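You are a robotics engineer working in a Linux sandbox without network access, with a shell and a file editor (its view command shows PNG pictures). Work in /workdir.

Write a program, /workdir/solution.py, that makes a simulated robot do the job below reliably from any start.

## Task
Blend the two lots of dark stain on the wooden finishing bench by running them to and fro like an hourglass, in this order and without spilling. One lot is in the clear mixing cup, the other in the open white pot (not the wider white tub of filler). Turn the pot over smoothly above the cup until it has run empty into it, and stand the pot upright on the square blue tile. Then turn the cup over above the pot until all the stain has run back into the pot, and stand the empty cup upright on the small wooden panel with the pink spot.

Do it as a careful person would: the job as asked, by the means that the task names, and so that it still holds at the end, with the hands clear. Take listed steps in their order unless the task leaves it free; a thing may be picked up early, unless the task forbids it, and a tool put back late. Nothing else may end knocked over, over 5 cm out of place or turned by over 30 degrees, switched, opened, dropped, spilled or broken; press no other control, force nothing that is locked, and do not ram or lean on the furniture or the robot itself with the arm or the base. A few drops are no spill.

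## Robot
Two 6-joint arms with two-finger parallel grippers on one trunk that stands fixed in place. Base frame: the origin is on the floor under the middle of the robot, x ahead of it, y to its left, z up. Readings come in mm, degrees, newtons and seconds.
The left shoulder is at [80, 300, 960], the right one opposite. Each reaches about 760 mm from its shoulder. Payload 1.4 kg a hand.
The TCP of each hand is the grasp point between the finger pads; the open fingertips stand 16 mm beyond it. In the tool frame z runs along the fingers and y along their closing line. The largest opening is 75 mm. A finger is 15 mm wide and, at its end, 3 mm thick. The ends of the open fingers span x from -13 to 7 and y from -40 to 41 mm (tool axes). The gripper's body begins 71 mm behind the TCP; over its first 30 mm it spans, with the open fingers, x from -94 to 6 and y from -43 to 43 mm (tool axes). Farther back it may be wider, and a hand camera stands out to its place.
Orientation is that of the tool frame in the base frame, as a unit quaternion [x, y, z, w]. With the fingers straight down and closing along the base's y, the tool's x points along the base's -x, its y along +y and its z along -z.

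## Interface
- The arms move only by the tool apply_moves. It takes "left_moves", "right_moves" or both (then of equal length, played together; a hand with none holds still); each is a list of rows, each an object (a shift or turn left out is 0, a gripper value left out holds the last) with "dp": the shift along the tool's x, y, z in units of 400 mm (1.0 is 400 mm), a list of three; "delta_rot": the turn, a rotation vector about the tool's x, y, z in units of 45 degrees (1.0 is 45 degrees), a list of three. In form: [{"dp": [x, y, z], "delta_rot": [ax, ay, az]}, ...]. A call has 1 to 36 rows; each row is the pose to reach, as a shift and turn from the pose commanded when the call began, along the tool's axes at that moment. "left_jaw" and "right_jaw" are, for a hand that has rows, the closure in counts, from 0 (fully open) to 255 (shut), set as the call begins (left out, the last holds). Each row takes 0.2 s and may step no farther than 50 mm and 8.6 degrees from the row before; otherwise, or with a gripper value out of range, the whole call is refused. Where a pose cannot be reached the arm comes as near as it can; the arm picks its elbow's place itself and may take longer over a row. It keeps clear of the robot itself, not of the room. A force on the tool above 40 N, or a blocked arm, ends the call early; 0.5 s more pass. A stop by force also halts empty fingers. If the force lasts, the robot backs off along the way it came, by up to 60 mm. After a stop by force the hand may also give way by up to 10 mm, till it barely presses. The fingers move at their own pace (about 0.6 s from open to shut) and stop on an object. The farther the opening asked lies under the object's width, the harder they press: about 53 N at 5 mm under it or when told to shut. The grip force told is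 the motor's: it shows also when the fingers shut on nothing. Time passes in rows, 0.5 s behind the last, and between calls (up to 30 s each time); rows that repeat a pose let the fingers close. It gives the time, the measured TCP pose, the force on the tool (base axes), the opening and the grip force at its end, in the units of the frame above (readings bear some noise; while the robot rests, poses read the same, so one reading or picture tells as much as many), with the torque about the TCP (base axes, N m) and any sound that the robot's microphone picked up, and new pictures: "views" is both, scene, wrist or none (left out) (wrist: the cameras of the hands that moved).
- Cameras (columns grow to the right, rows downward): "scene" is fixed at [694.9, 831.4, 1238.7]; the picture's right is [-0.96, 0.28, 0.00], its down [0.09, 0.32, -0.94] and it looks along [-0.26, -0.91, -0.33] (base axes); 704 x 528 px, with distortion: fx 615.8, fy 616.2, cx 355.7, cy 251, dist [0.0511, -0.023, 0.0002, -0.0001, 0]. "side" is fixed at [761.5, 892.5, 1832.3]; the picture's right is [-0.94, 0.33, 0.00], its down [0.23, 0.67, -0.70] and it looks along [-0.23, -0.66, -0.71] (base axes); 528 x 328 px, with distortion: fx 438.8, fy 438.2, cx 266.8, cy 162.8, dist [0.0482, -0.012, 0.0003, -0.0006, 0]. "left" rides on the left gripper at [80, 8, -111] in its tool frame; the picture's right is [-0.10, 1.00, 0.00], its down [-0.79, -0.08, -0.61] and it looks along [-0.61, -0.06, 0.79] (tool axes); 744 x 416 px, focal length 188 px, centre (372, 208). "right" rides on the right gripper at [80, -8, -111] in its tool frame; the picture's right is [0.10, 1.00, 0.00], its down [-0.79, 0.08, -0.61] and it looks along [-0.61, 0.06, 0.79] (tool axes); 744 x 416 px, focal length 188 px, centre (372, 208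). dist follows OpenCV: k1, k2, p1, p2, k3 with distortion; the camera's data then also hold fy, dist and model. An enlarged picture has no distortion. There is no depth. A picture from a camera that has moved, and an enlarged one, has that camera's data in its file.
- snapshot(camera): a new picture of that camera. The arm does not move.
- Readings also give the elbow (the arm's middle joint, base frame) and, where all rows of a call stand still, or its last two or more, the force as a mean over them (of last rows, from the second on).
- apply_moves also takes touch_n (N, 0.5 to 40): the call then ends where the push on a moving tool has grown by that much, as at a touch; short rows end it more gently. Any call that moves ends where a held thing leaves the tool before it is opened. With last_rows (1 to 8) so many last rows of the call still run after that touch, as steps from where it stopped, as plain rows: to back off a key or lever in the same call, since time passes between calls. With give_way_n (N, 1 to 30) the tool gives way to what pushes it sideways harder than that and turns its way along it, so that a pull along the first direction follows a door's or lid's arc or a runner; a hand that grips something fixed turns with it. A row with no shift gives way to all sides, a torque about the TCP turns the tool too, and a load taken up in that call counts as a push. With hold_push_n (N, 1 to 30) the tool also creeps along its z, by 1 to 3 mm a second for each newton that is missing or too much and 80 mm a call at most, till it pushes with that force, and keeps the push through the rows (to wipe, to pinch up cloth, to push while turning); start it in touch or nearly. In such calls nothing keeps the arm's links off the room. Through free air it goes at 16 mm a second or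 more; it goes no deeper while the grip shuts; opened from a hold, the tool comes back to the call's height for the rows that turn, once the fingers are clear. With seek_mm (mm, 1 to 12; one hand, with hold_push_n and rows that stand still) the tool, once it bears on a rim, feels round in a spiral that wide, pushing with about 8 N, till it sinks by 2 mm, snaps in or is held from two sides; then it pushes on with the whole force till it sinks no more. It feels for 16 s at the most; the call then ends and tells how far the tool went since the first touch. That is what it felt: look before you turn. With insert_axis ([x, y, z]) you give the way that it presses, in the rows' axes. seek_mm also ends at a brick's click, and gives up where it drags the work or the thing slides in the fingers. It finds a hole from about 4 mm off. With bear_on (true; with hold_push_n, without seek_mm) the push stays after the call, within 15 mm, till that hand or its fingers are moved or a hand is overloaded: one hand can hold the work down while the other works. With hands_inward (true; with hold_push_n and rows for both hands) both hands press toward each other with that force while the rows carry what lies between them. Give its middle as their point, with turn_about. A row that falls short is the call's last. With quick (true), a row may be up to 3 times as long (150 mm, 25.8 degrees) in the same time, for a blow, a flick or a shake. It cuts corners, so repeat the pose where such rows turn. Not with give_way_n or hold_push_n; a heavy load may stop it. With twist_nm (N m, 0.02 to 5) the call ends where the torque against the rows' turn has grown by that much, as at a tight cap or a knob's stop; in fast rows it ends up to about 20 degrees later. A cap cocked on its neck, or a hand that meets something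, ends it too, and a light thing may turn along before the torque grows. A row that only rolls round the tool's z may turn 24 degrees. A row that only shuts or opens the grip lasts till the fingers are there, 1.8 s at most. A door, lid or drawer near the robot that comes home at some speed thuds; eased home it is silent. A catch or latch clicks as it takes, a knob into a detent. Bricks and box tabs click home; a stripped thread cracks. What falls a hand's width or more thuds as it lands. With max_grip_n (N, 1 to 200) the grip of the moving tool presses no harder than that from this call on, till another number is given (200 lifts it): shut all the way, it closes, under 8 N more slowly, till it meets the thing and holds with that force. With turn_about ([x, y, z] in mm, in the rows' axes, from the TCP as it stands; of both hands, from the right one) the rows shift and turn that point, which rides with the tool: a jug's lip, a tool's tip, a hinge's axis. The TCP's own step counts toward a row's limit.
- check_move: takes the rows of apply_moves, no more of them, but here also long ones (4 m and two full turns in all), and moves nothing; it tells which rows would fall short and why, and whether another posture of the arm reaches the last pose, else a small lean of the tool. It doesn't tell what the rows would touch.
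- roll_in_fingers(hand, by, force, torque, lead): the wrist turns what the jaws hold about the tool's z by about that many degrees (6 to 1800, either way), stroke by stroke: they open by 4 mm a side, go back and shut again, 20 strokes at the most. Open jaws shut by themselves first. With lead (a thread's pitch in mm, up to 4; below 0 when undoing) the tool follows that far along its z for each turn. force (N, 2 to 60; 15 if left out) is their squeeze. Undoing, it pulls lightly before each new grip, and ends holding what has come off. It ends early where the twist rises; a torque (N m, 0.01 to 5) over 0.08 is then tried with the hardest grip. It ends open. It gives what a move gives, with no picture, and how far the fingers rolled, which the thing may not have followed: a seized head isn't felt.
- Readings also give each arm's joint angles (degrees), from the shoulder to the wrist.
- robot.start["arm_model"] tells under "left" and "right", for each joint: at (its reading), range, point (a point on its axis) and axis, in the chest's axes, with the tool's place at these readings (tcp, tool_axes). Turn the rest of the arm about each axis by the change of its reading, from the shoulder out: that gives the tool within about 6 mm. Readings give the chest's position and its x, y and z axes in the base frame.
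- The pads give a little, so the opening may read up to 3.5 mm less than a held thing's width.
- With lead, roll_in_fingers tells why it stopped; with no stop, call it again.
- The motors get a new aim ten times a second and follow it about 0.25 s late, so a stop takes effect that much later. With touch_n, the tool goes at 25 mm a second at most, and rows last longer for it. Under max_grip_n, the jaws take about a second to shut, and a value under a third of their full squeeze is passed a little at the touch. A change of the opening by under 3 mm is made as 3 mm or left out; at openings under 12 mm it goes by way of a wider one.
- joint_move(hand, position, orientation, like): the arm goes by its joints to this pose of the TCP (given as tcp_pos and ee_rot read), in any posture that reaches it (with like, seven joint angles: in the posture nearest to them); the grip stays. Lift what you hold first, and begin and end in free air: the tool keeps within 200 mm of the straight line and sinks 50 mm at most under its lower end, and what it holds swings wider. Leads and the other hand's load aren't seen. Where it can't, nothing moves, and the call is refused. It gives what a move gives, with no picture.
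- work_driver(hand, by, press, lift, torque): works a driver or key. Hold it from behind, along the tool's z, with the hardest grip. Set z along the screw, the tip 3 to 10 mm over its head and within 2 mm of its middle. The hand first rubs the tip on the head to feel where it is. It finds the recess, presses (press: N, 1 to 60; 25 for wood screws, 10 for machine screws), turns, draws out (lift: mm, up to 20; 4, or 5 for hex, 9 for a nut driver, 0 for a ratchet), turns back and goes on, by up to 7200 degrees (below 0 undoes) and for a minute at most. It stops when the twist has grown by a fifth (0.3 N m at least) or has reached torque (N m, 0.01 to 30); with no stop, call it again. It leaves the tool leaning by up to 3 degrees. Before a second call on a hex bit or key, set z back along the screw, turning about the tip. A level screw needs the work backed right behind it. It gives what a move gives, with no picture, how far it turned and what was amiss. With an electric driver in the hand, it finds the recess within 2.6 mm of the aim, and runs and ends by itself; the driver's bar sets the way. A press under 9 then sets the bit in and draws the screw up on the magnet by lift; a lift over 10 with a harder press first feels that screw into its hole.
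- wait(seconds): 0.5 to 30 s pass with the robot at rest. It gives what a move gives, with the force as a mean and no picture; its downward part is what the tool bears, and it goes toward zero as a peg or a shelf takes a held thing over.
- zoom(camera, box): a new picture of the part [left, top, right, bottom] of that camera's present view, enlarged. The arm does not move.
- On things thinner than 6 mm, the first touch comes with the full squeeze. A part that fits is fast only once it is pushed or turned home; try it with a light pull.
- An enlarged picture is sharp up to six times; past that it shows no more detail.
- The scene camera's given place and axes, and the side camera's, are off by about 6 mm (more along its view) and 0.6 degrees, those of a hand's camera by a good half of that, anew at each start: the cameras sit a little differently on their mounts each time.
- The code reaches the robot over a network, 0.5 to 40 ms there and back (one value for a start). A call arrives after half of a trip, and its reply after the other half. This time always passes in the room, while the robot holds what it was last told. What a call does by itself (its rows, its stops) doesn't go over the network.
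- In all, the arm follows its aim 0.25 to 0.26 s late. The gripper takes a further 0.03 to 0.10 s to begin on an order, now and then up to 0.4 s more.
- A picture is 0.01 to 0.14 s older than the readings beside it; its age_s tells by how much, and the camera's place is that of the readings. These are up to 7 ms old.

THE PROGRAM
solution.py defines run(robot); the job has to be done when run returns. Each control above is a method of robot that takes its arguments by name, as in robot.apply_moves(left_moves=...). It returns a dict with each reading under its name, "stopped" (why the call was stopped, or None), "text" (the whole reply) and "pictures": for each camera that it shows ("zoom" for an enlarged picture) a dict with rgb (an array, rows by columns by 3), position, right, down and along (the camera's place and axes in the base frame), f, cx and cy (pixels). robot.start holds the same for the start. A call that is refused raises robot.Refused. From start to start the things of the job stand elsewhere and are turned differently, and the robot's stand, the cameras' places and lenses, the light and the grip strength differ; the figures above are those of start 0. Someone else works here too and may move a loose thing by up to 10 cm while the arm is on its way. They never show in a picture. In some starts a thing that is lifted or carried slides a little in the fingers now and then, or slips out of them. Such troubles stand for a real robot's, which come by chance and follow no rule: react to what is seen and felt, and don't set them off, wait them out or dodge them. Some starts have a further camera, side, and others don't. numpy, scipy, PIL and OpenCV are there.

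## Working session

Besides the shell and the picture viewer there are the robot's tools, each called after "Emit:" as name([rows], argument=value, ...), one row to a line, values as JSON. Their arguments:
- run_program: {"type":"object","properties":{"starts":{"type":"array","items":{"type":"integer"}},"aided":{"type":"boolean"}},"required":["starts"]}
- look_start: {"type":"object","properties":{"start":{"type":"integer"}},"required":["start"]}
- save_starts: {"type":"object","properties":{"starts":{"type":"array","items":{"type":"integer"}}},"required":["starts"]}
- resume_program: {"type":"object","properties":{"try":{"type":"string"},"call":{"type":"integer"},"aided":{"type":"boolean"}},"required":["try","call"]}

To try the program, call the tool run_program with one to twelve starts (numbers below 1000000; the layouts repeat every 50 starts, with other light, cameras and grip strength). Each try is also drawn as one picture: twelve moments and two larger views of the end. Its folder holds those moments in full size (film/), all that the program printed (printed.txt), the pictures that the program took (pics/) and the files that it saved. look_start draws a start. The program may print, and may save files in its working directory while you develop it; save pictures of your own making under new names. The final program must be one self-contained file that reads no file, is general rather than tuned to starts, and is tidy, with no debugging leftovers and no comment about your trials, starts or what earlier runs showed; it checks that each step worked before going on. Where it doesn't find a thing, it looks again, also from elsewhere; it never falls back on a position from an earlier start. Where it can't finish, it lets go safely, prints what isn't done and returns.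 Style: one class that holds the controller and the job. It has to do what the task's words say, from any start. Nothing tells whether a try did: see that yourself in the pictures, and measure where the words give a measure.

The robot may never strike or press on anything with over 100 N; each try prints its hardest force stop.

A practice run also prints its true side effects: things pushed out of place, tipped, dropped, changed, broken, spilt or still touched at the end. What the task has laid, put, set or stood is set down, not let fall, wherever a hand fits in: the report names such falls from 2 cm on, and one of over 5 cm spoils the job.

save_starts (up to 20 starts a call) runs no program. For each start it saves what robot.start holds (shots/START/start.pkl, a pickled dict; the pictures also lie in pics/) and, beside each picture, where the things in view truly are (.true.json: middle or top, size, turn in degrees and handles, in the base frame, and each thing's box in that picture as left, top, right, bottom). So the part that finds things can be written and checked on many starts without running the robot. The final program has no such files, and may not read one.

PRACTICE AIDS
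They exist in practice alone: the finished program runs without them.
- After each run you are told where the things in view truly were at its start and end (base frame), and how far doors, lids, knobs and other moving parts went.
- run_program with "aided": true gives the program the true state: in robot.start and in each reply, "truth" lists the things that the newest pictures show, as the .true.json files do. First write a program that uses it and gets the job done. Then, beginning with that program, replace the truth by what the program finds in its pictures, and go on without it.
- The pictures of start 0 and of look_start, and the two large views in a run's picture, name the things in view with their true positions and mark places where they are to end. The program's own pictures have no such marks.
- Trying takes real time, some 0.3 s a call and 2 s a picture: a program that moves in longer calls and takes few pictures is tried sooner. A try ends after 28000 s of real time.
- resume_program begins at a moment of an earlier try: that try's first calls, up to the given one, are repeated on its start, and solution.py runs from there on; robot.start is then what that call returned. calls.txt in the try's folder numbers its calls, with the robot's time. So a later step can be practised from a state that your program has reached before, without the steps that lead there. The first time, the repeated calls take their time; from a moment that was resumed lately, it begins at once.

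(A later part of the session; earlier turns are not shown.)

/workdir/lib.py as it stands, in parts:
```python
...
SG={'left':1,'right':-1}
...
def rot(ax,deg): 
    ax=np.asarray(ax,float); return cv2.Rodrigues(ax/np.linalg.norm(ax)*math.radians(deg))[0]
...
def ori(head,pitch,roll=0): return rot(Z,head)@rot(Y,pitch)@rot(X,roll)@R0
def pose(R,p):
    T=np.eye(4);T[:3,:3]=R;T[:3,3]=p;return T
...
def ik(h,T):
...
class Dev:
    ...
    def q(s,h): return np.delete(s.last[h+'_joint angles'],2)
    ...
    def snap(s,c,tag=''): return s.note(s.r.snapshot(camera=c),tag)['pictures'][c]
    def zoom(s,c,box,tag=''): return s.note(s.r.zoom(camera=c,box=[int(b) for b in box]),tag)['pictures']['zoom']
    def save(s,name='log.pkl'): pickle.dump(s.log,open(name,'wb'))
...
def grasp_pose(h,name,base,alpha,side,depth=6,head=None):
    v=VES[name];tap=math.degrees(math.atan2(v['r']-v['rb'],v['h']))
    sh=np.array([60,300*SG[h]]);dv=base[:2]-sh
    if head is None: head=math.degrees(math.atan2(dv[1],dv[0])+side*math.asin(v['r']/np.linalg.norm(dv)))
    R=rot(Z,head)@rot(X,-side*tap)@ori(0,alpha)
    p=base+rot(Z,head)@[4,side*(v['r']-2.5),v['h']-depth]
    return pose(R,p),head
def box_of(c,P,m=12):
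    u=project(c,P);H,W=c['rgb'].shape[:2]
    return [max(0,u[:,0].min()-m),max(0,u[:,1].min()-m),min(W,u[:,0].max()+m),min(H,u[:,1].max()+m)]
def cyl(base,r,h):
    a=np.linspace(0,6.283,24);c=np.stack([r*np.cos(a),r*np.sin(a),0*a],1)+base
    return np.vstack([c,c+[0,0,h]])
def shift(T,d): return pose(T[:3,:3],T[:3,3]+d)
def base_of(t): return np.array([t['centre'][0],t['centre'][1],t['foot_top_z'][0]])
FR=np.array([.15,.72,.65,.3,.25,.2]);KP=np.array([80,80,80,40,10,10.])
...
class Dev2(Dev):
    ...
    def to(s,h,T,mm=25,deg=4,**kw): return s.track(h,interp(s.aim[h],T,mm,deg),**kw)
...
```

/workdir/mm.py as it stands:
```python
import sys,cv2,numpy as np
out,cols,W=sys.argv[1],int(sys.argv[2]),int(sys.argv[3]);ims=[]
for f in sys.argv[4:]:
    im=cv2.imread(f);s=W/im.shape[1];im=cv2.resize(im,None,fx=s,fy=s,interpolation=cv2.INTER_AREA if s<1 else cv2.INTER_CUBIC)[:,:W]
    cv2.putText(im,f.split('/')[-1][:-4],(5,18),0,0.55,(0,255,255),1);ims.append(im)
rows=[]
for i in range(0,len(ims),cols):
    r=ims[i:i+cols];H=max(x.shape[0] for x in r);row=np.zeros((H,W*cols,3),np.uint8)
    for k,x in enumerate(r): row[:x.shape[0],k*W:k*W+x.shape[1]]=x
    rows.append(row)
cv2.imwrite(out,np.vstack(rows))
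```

Emit:
run_program(starts=[3], aided=true)

```text
start 3: the program ran to its end; ended at 114 s after 78 calls; force stops 0; side effects: none; picture: runs/007_start3/film.png
truly, at the start (base frame, mm): stain pot middle [577.0, -39.0, 900.0], turned 3.0 degrees; mixing cup middle [555.0, 95.0, 895.0], turned 54.0 degrees; wall tile middle [548.0, -200.0, 853.0], turned 62.0 degrees; filled panel middle [546.0, 268.0, 859.0], turned -165.0 degrees; spray can middle [560.0, -380.0, 933.0], turned 90.0 degrees; filler tub middle [560.0, 432.0, 900.0], turned -90.0 degrees; spray can button middle [560.0, -380.0, 1028.0], slid to -0.0 (shut 0.0, open 4.0); painted slat middle [720.0, 392.0, 860.0], turned -90.0 degrees; sanding drawer middle [644.0, -190.0, 663.0], slid to 0.0 (shut 0.0, open 360.0); mixer speed dial middle [660.0, 555.0, 905.0], turned to 0.0 degrees (shut 0.0, open 160.0); wax tin middle [780.0, 172.0, 864.0], turned -90.0 degrees; painted slat middle [810.0, 392.0, 860.0], turned -90.0 degrees; primer dish middle [800.0, -128.0, 873.0], turned -180.0 degrees
truly, at the end (base frame, mm): stain pot middle [569.0, -202.0, 907.0], turned -32.0 degrees; mixing cup middle [575.0, 11.0, 895.0], turned 46.0 degrees; wall tile middle [548.0, -200.0, 853.0], turned 62.0 degrees; filled panel middle [546.0, 268.0, 859.0], turned -165.0 degrees; spray can button middle [560.0, -380.0, 1028.0], slid to -0.0 (shut 0.0, open 4.0); spray can middle [560.0, -380.0, 933.0], turned 90.0 degrees; filler tub middle [560.0, 432.0, 900.0], turned -90.0 degrees; painted slat middle [720.0, 392.0, 860.0], turned -90.0 degrees; mixer speed dial middle [660.0, 555.0, 905.0], turned to 0.0 degrees (shut 0.0, open 160.0)
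truly, parts that move: spray can button slides from 0 (shut) to 4 (open) mm: -0 at the start, -0 to -0 on the way, -0 at the end; sanding drawer slides from 0 (shut) to 360 (open) mm: 0 at the start, 0 to 0 on the way, 0 at the end; mixer speed dial turns from 0 (shut) to 160 (open) degrees: 0 at the start, 0 to 0 on the way, 0 at the end
10 [559.0, -196.0, 912.0] 9 [855.0, 969.0] err [ 2.9  0.8 -9.2] w 6.1 F [-1.4, -0.5, 3.4] {}
z5 [561.0, -196.0, 913.0] 9 [855.0, 970.0] err [ 4.   1.3 -4. ] w 6.1 F [0.4, -0.5, 5.3] {}
z0 [564.0, -195.0, 913.0] 10 [854.0, 972.0] err [6.4 1.4 1. ] w 6.1 F [0.3, -1.3, 5.7] {}
z-5 [565.0, -195.0, 913.0] 10 [854.0, 973.0] err [6.9 1.9 6. ] w 6.1 F [-1.1, -1.6, 6.2] {}
off [569.0, -202.0, 907.0] 0 [857.0, 957.0] err [  3.   -0.7 -14.8] w 34.0 F [0.0, -0.1, -2.0] {}
over [555.0, 95.0, 895.0] 0 [850.0, 940.0] err [ 1.3 -3.1  2.5] w 34.0 F [-8.6, -7.6, -1.9] {}
in [555.0, 95.0, 895.0] 0 [850.0, 940.0] err [-2.3  0.8  5. ] w 34.0 F [-3.9, -4.4, -0.5] {}
shut [558.0, 95.0, 899.0] 6 [847.0, 950.0] err [ 2.4  1.8 12.3] w 7.8 F [-2.5, -3.1, 1.3] {}
up [553.0, 95.0, 943.0] 8 [890.0, 996.0] err [ 1.  -3.9  0.6] w 7.1 F [-3.8, -3.8, -5.7] {}
pour 36 [14.9 14.4 99.6  1.  82.  33.5] [558.0, -122.0, 979.0] 43 [914.0, 1043.0] err [  2.7  -6.2 -16.2] w 7.1 F [3.3, 2.1, -2.1] {}
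pour 48 [ 10.7  14.2 103.7  -6.2  74.6  44.3] [561.0, -122.0, 983.0] 56 [920.0, 1045.0] err [  3.1  -5.7 -14.9] w 7.1 F [4.4, 0.6, 0.9] {}
pour 61 [  6.6  15.1 107.6 -15.   68.1  56. ] [565.0, -126.0, 991.0] 68 [933.0, 1049.0] err [  4.7  -4.5 -15.4] w 7.1 F [3.0, 1.0, 1.3] {}
pour 73 [  3.1  16.6 112.3 -27.   63.1  68.9] [570.0, -132.0, 1001.0] 81 [951.0, 1051.0] err [  5.1  -3.4 -11.8] w 6.8 F [3.0, 2.2, 1.2] {}
pour 86 [ -0.5  19.3 115.6 -38.8  58.9  82.8] [574.0, -145.0, 1014.0] 94 [968.0, 1060.0] err [  6.   -4.8 -11. ] w 6.5 F [-0.5, 0.3, 2.3] {}
pour 98 [ -3.   23.3 118.7 -52.4  57.1  97.7] [578.0, -157.0, 1023.0] 106 [968.0, 1079.0] err [  5.8  -4.5 -10.6] w 6.5 F [0.8, 0.1, -0.5] {}
pour 111 [ -4.7  28.4 121.2 -65.8  57.8 111.9] [581.0, -172.0, 1028.0] 118 [966.0, 1090.0] err [  6.   -4.5 -12.5] w 6.5 F [3.3, -0.5, -0.2] {}
pour 123 [ -5.   30.7 122.1 -71.   58.9 115.8] [582.0, -177.0, 1026.0] 121 [963.0, 1090.0] err [ 5.1  7.  -9.7] w 6.5 F [-0.8, 0.2, 1.9] {}
low [563.0, 0.0, 897.0] 4 [849.0, 946.0] err [  1.4  -0.  -13. ] w 6.5 F [0.5, 1.9, 6.4] {}
z10 [568.0, 2.0, 899.0] 6 [849.0, 948.0] err [ 4.   1.2 -2.5] w 6.5 F [-1.8, -0.7, 7.0] {}
z5 [569.0, 3.0, 899.0] 7 [849.0, 949.0] err [4.4 1.4 2.5] w 6.5 F [-7.6, -3.2, 7.0] {}
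z0 [572.0, 5.0, 899.0] 8 [848.0, 951.0] err [6.8 2.6 7.4] w 6.5 F [-6.1, -1.8, 7.4] {}
z-5 [574.0, 5.0, 900.0] 9 [848.0, 951.0] err [ 8.   3.4 12.9] w 6.5 F [-1.2, -0.4, 8.5] {}
off [575.0, 10.0, 896.0] 2 [849.0, 944.0] err [ -1.5  -0.9 -32.6] w 33.7 F [1.2, 1.4, -2.5] {}
```

```bash
cd /workdir/runs/007_start3; head -16 printed.txt; ls pics | grep png | tr '\n' ' '; cd pics; python3 /workdir/mm.py /workdir/v/a.png 4 480 $(ls *zoom.png | sed -n '2,6p;8,12p') 0{13,16,18,20,22,25,49,52,54,56}_right.png 2>&1 | tail -1
```

```text
over [577.0, -39.0, 900.0] 0 [850.0, 950.0] err [ 0.2 -0.9 -2.2] w 34.0 F [-7.0, -2.1, -1.1] {}
in [577.0, -39.0, 900.0] 0 [850.0, 950.0] err [-2.3 -0.5 -0.9] w 34.0 F [-3.9, -1.8, 0.8] {}
shut [578.0, -43.0, 902.0] 2 [849.0, 954.0] err [-0.4  0.2  2. ] w 9.2 F [-4.0, -1.4, 2.0] {}
up [582.0, -38.0, 955.0] 6 [899.0, 1011.0] err [-1.5 -1.1 -3. ] w 6.5 F [-1.0, -0.1, -4.5] {}
pour 32 [ 33.4  39.5  64.4   9.2  95.7 -30.6] [610.0, 32.0, 965.0] 27 [893.0, 1037.0] err [-2.1 -2.5 -6. ] w 6.5 F [11.9, 7.7, 1.0] {}
pour 44 [ 36.7  38.7  69.4   2.1 102.  -41.6] [613.0, 32.0, 963.0] 40 [887.0, 1039.0] err [-0.9 -2.7 -6.8] w 6.5 F [6.1, 3.8, -0.3] {}
pour 57 [ 40.1  38.4  74.2  -5.9 108.3 -53.2] [614.0, 35.0, 967.0] 53 [891.0, 1044.0] err [-1.6 -2.4 -8.1] w 6.5 F [0.9, 0.5, -2.1] {}
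pour 69 [ 43.3  38.9  79.7 -16.9 113.1 -66. ] [613.0, 41.0, 972.0] 66 [899.0, 1045.0] err [-1.9 -1.4 -5.3] w 6.5 F [-0.5, -2.3, -0.1] {}
pour 82 [ 45.8  40.5  83.5 -28.1 116.2 -79.5] [612.0, 49.0, 982.0] 78 [916.0, 1048.0] err [-0.2 -1.3 -3.6] w 6.5 F [0.5, 0.3, 0.1] {}
pour 94 [ 48.2  43.2  85.9 -40.3 118.4 -93.9] [608.0, 59.0, 998.0] 91 [940.0, 1056.0] err [0.3 0.2 2. ] w 6.1 F [-3.1, -3.3, 0.3] {}
pour 107 [  49.7   46.5   88.3  -51.9  117.8 -108.1] [601.0, 69.0, 1008.0] 104 [942.0, 1074.0] err [-0.2 -0.1  3. ] w 6.1 F [-2.8, -5.0, 1.7] {}
pour 119 [  50.5   49.3   89.3  -59.4  116.4 -116.9] [595.0, 77.0, 1011.0] 112 [941.0, 1081.0] err [ 3.8 -3.3  6. ] w 6.1 F [1.1, 1.1, 0.5] {}
low [554.0, -198.0, 912.0] 8 [856.0, 968.0] err [ -0.7  -1.1 -19.1] w 6.1 F [-0.1, -0.3, 2.2] {}
z10 [559.0, -196.0, 912.0] 9 [855.0, 969.0] err [ 2.9  0.8 -9.2] w 6.1 F [-1.4, -0.5, 3.4] {}
z5 [561.0, -196.0, 913.0] 9 [855.0, 970.0] err [ 4.   1.3 -4. ] w 6.1 F [0.4, -0.5, 5.3] {}
z0 [564.0, -195.0, 913.0] 10 [854.0, 972.0] err [6.4 1.4 1. ] w 6.1 F [0.3, -1.3, 5.7] {}
000_left.png 000_right.png 000_scene.png 000_side.png 007_right.png 008_zoom.png 011_right.png 012_right.png 013_right.png 015_right.png 017_right.png 019_right.png 020_right.png 021_zoom.png 022_right.png 023_zoom.png 024_right.png 026_zoom.png 027_right.png 028_zoom.png 029_right.png 030_right.png 031_right.png 033_zoom.png 039_right.png 041_right.png 042_right.png 043_right.png 044_right.png 045_right.png 048_right.png 049_right.png 053_right.png 054_zoom.png 056_right.png 058_right.png 059_right.png 060_right.png 063_right.png 064_right.png 066_right.png 067_zoom.png 068_right.png 069_zoom.png 070_right.png 071_zoom.png 072_right.png 074_zoom.png 075_right.png 076_right.png 077_right.png 078_zoom.png 085_right.png 086_right.png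 087_right.png 089_right.png 090_right.png 091_right.png 093_right.png 095_right.png AttributeError: 'NoneType' object has no attribute 'shape'
```

```bash
cd /workdir/runs/007_start3/pics; python3 /workdir/mm.py /workdir/v/a.png 4 440 0{21,23,26,28}_zoom.png 0{20,22,24,27}_right.png 0{67,69,71,74}_zoom.png 0{66,68,70,72}_right.png 033_zoom.png 078_zoom.png 054_zoom.png 039_right.png
```

```text
(no output)
```

View /workdir/v/a.png

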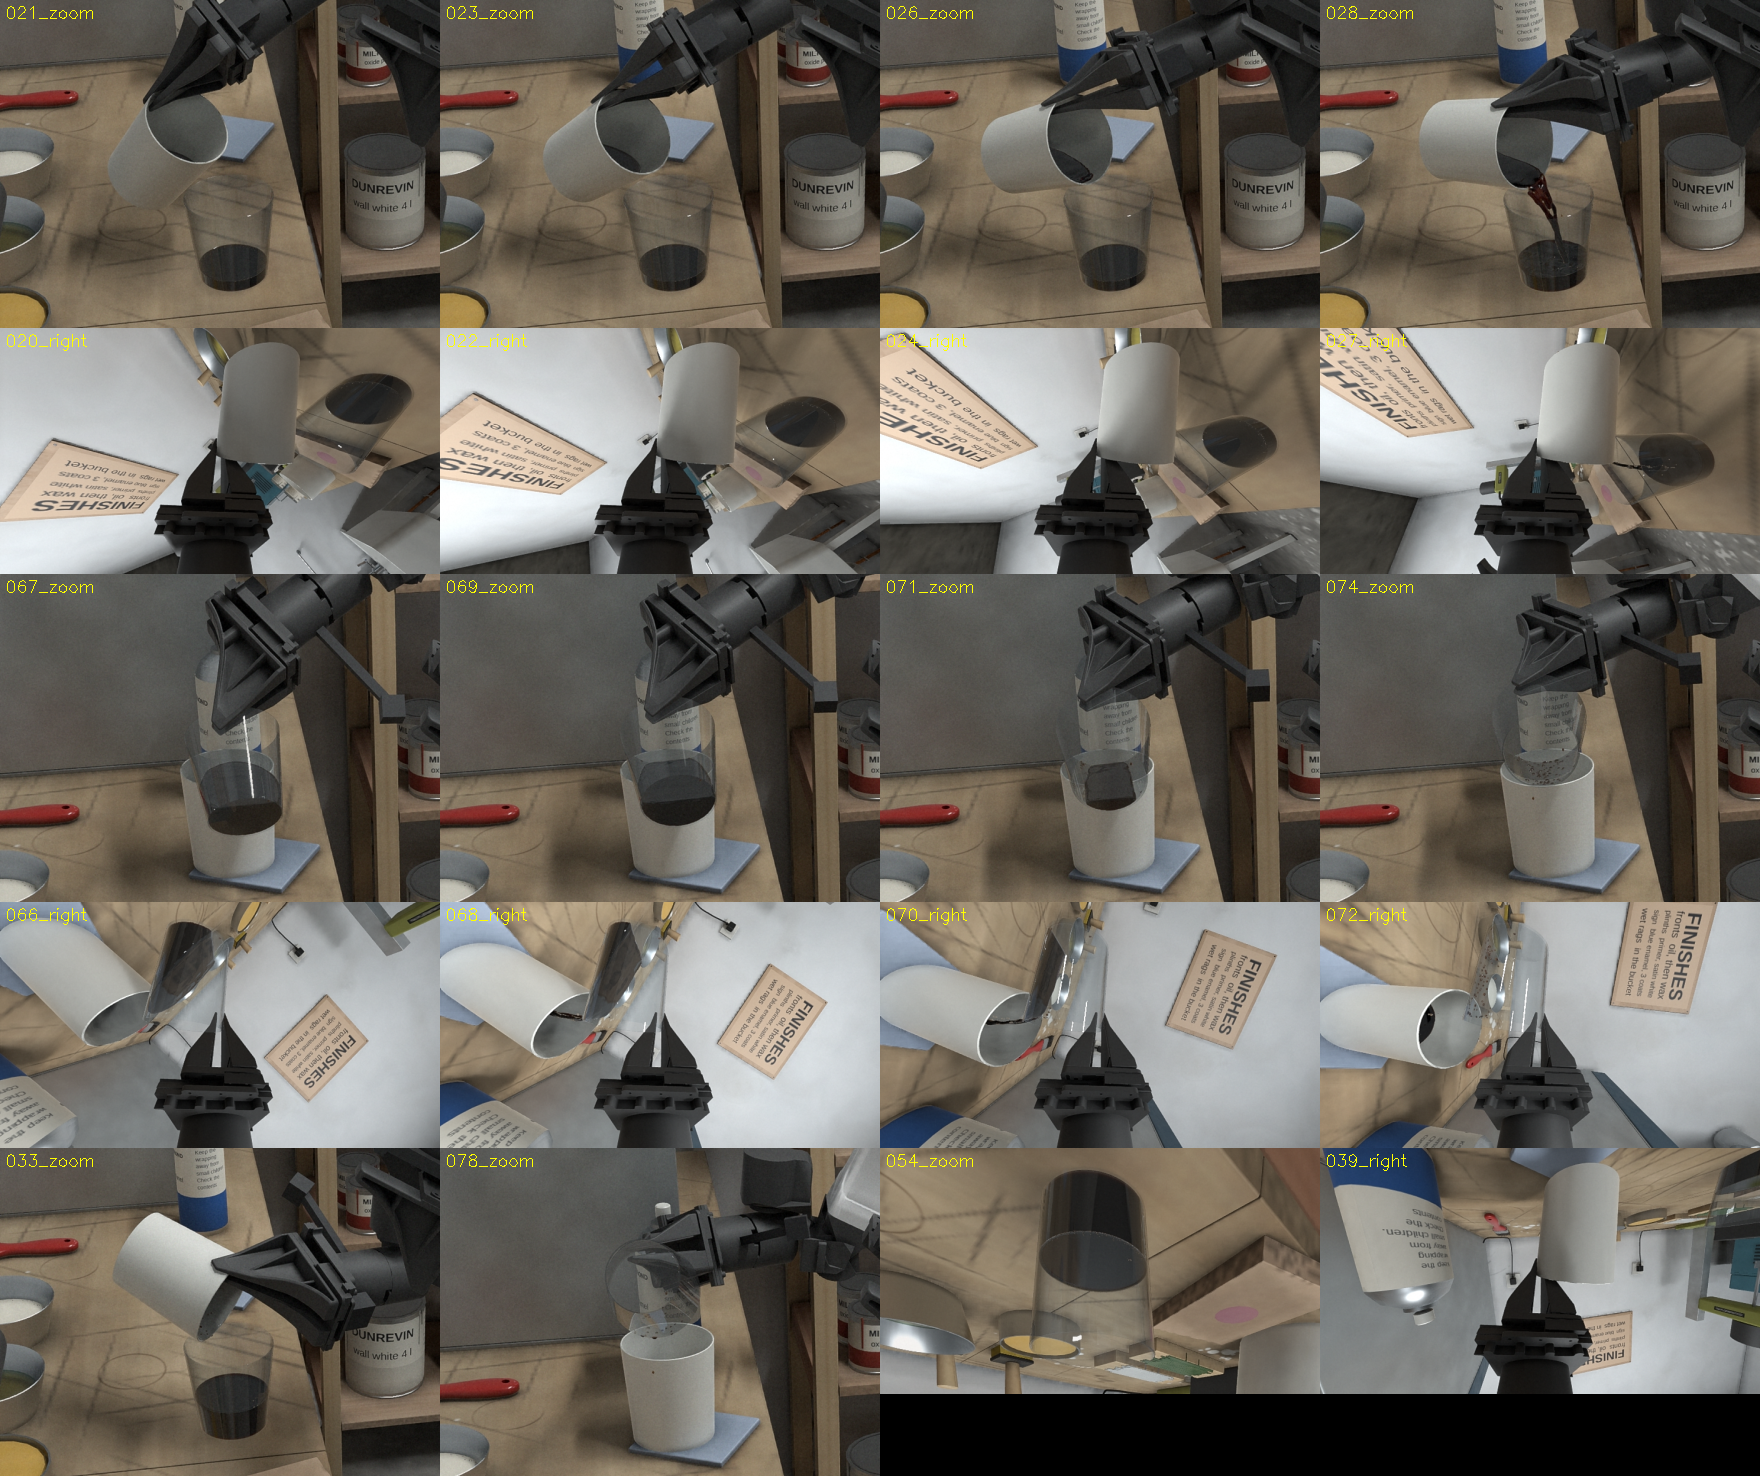

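```bash
cd /workdir/runs/007_start3/pics; python3 /workdir/mm.py /workdir/v/a.png 2 744 0{85,87,93,95,59,60}_right.png
```

```text
(no output)
```

View /workdir/v/a.png

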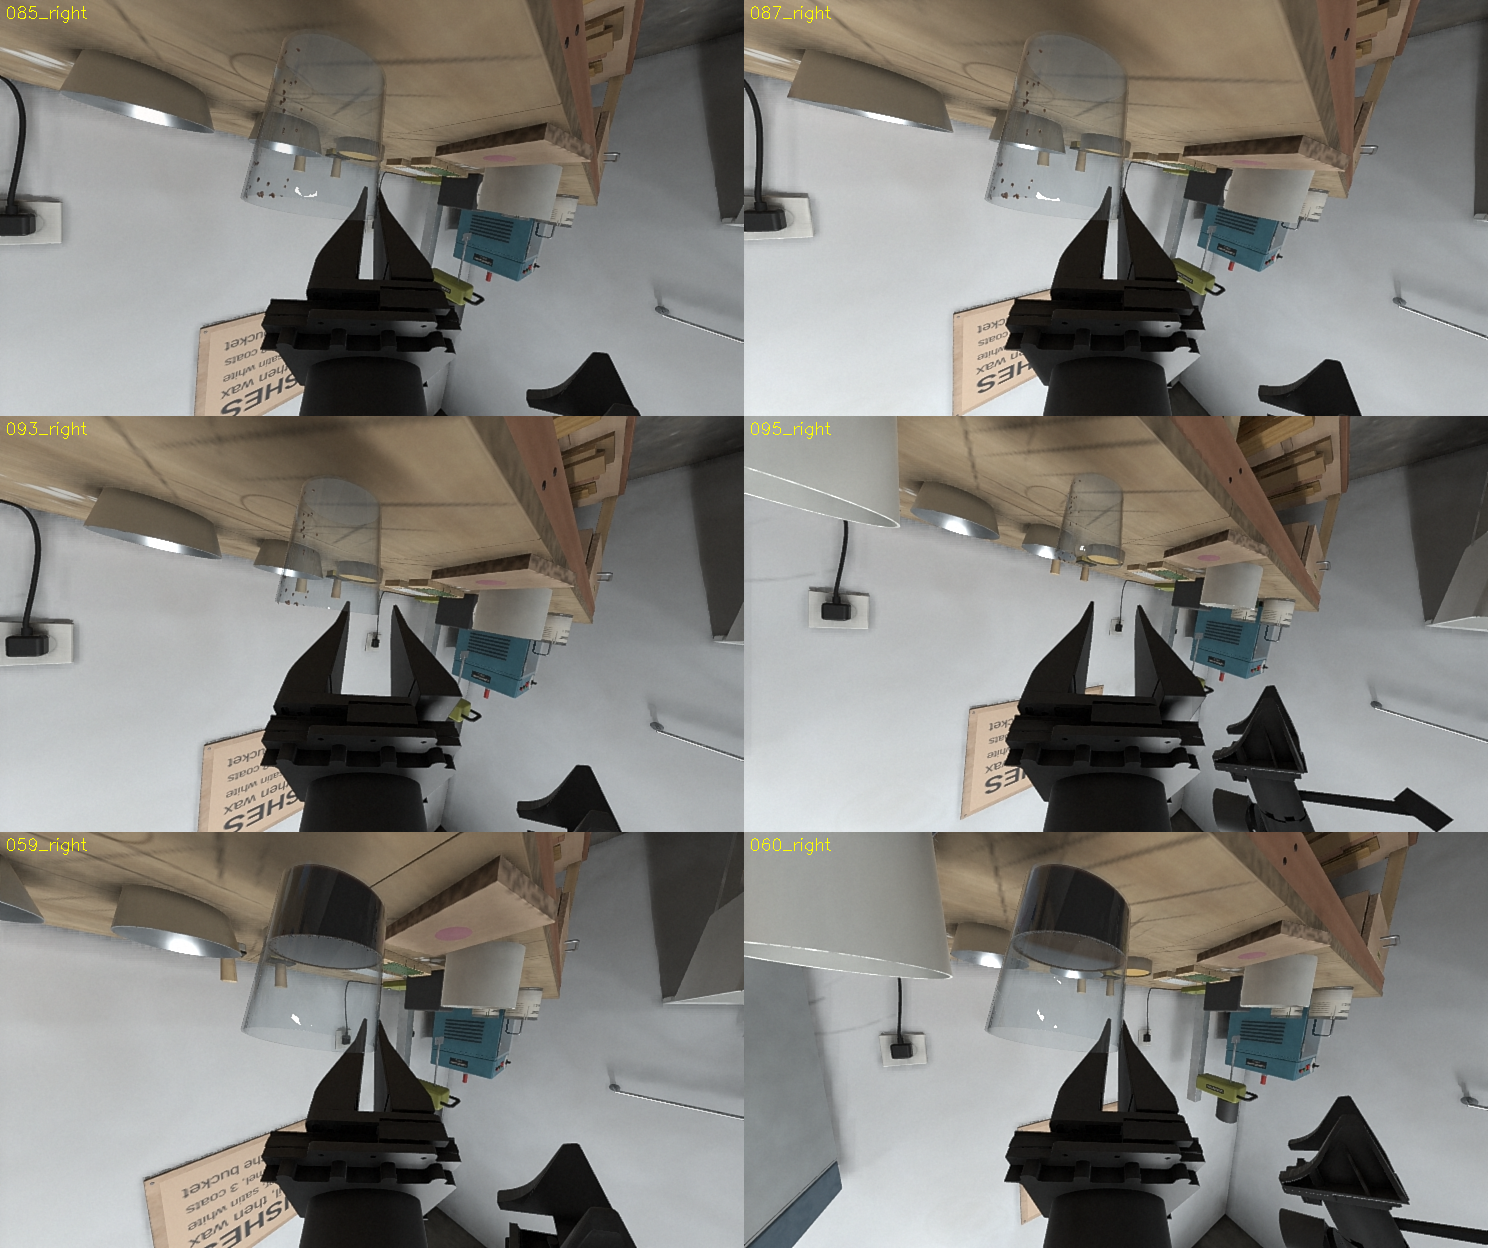

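```bash
cd /workdir
cat > solution.py <<'E'
import sys; sys.path.insert(0,'/workdir')
from lib import *
def run(robot):
    d=Dev2(robot)
    try: job(d)
    finally: d.save(); pickle.dump(d.rec,open('rec.pkl','wb'))
def job(d):
    rng=np.random.default_rng(int(d.last['left_tcp_pos'][0]*10))
    home={h:pose(ori(-15*SG[h],72),[410,170*SG[h],1080]) for h in SG}
    for h in SG: d.to(h,pose(ori(0,90),[360,300*SG[h],1000]));d.to(h,home[h],views='wrist',tag='survey')
    for h,names in (('right',['wall tile','stain pot','mixing cup']),('left',['filled panel','mixing cup','stain pot'])):
        for name in names:
            t=d.truth[name];b=base_of(t);al=rng.uniform(25,45)
            G,head=grasp_pose(h,'stain pot',b,al,rng.choice([-1,1]));f=rot(Z,head)@X
            for back in (110,140,170,200,230,260):
                T=shift(G,-back*f+[0,0,125]);q=ik(h,T)
                if q is not None and q[2]>40: break
            d.to(h,T)
            c=d.snap(h,'pre '+name)
            bx=box_of(c,cyl(b,45,100) if name[0] in 'sm' else cyl(b,75,10),25)
            d.zoom(h,bx,'prez '+name)
        d.to(h,home[h])
E
```

```text
(no output)
```

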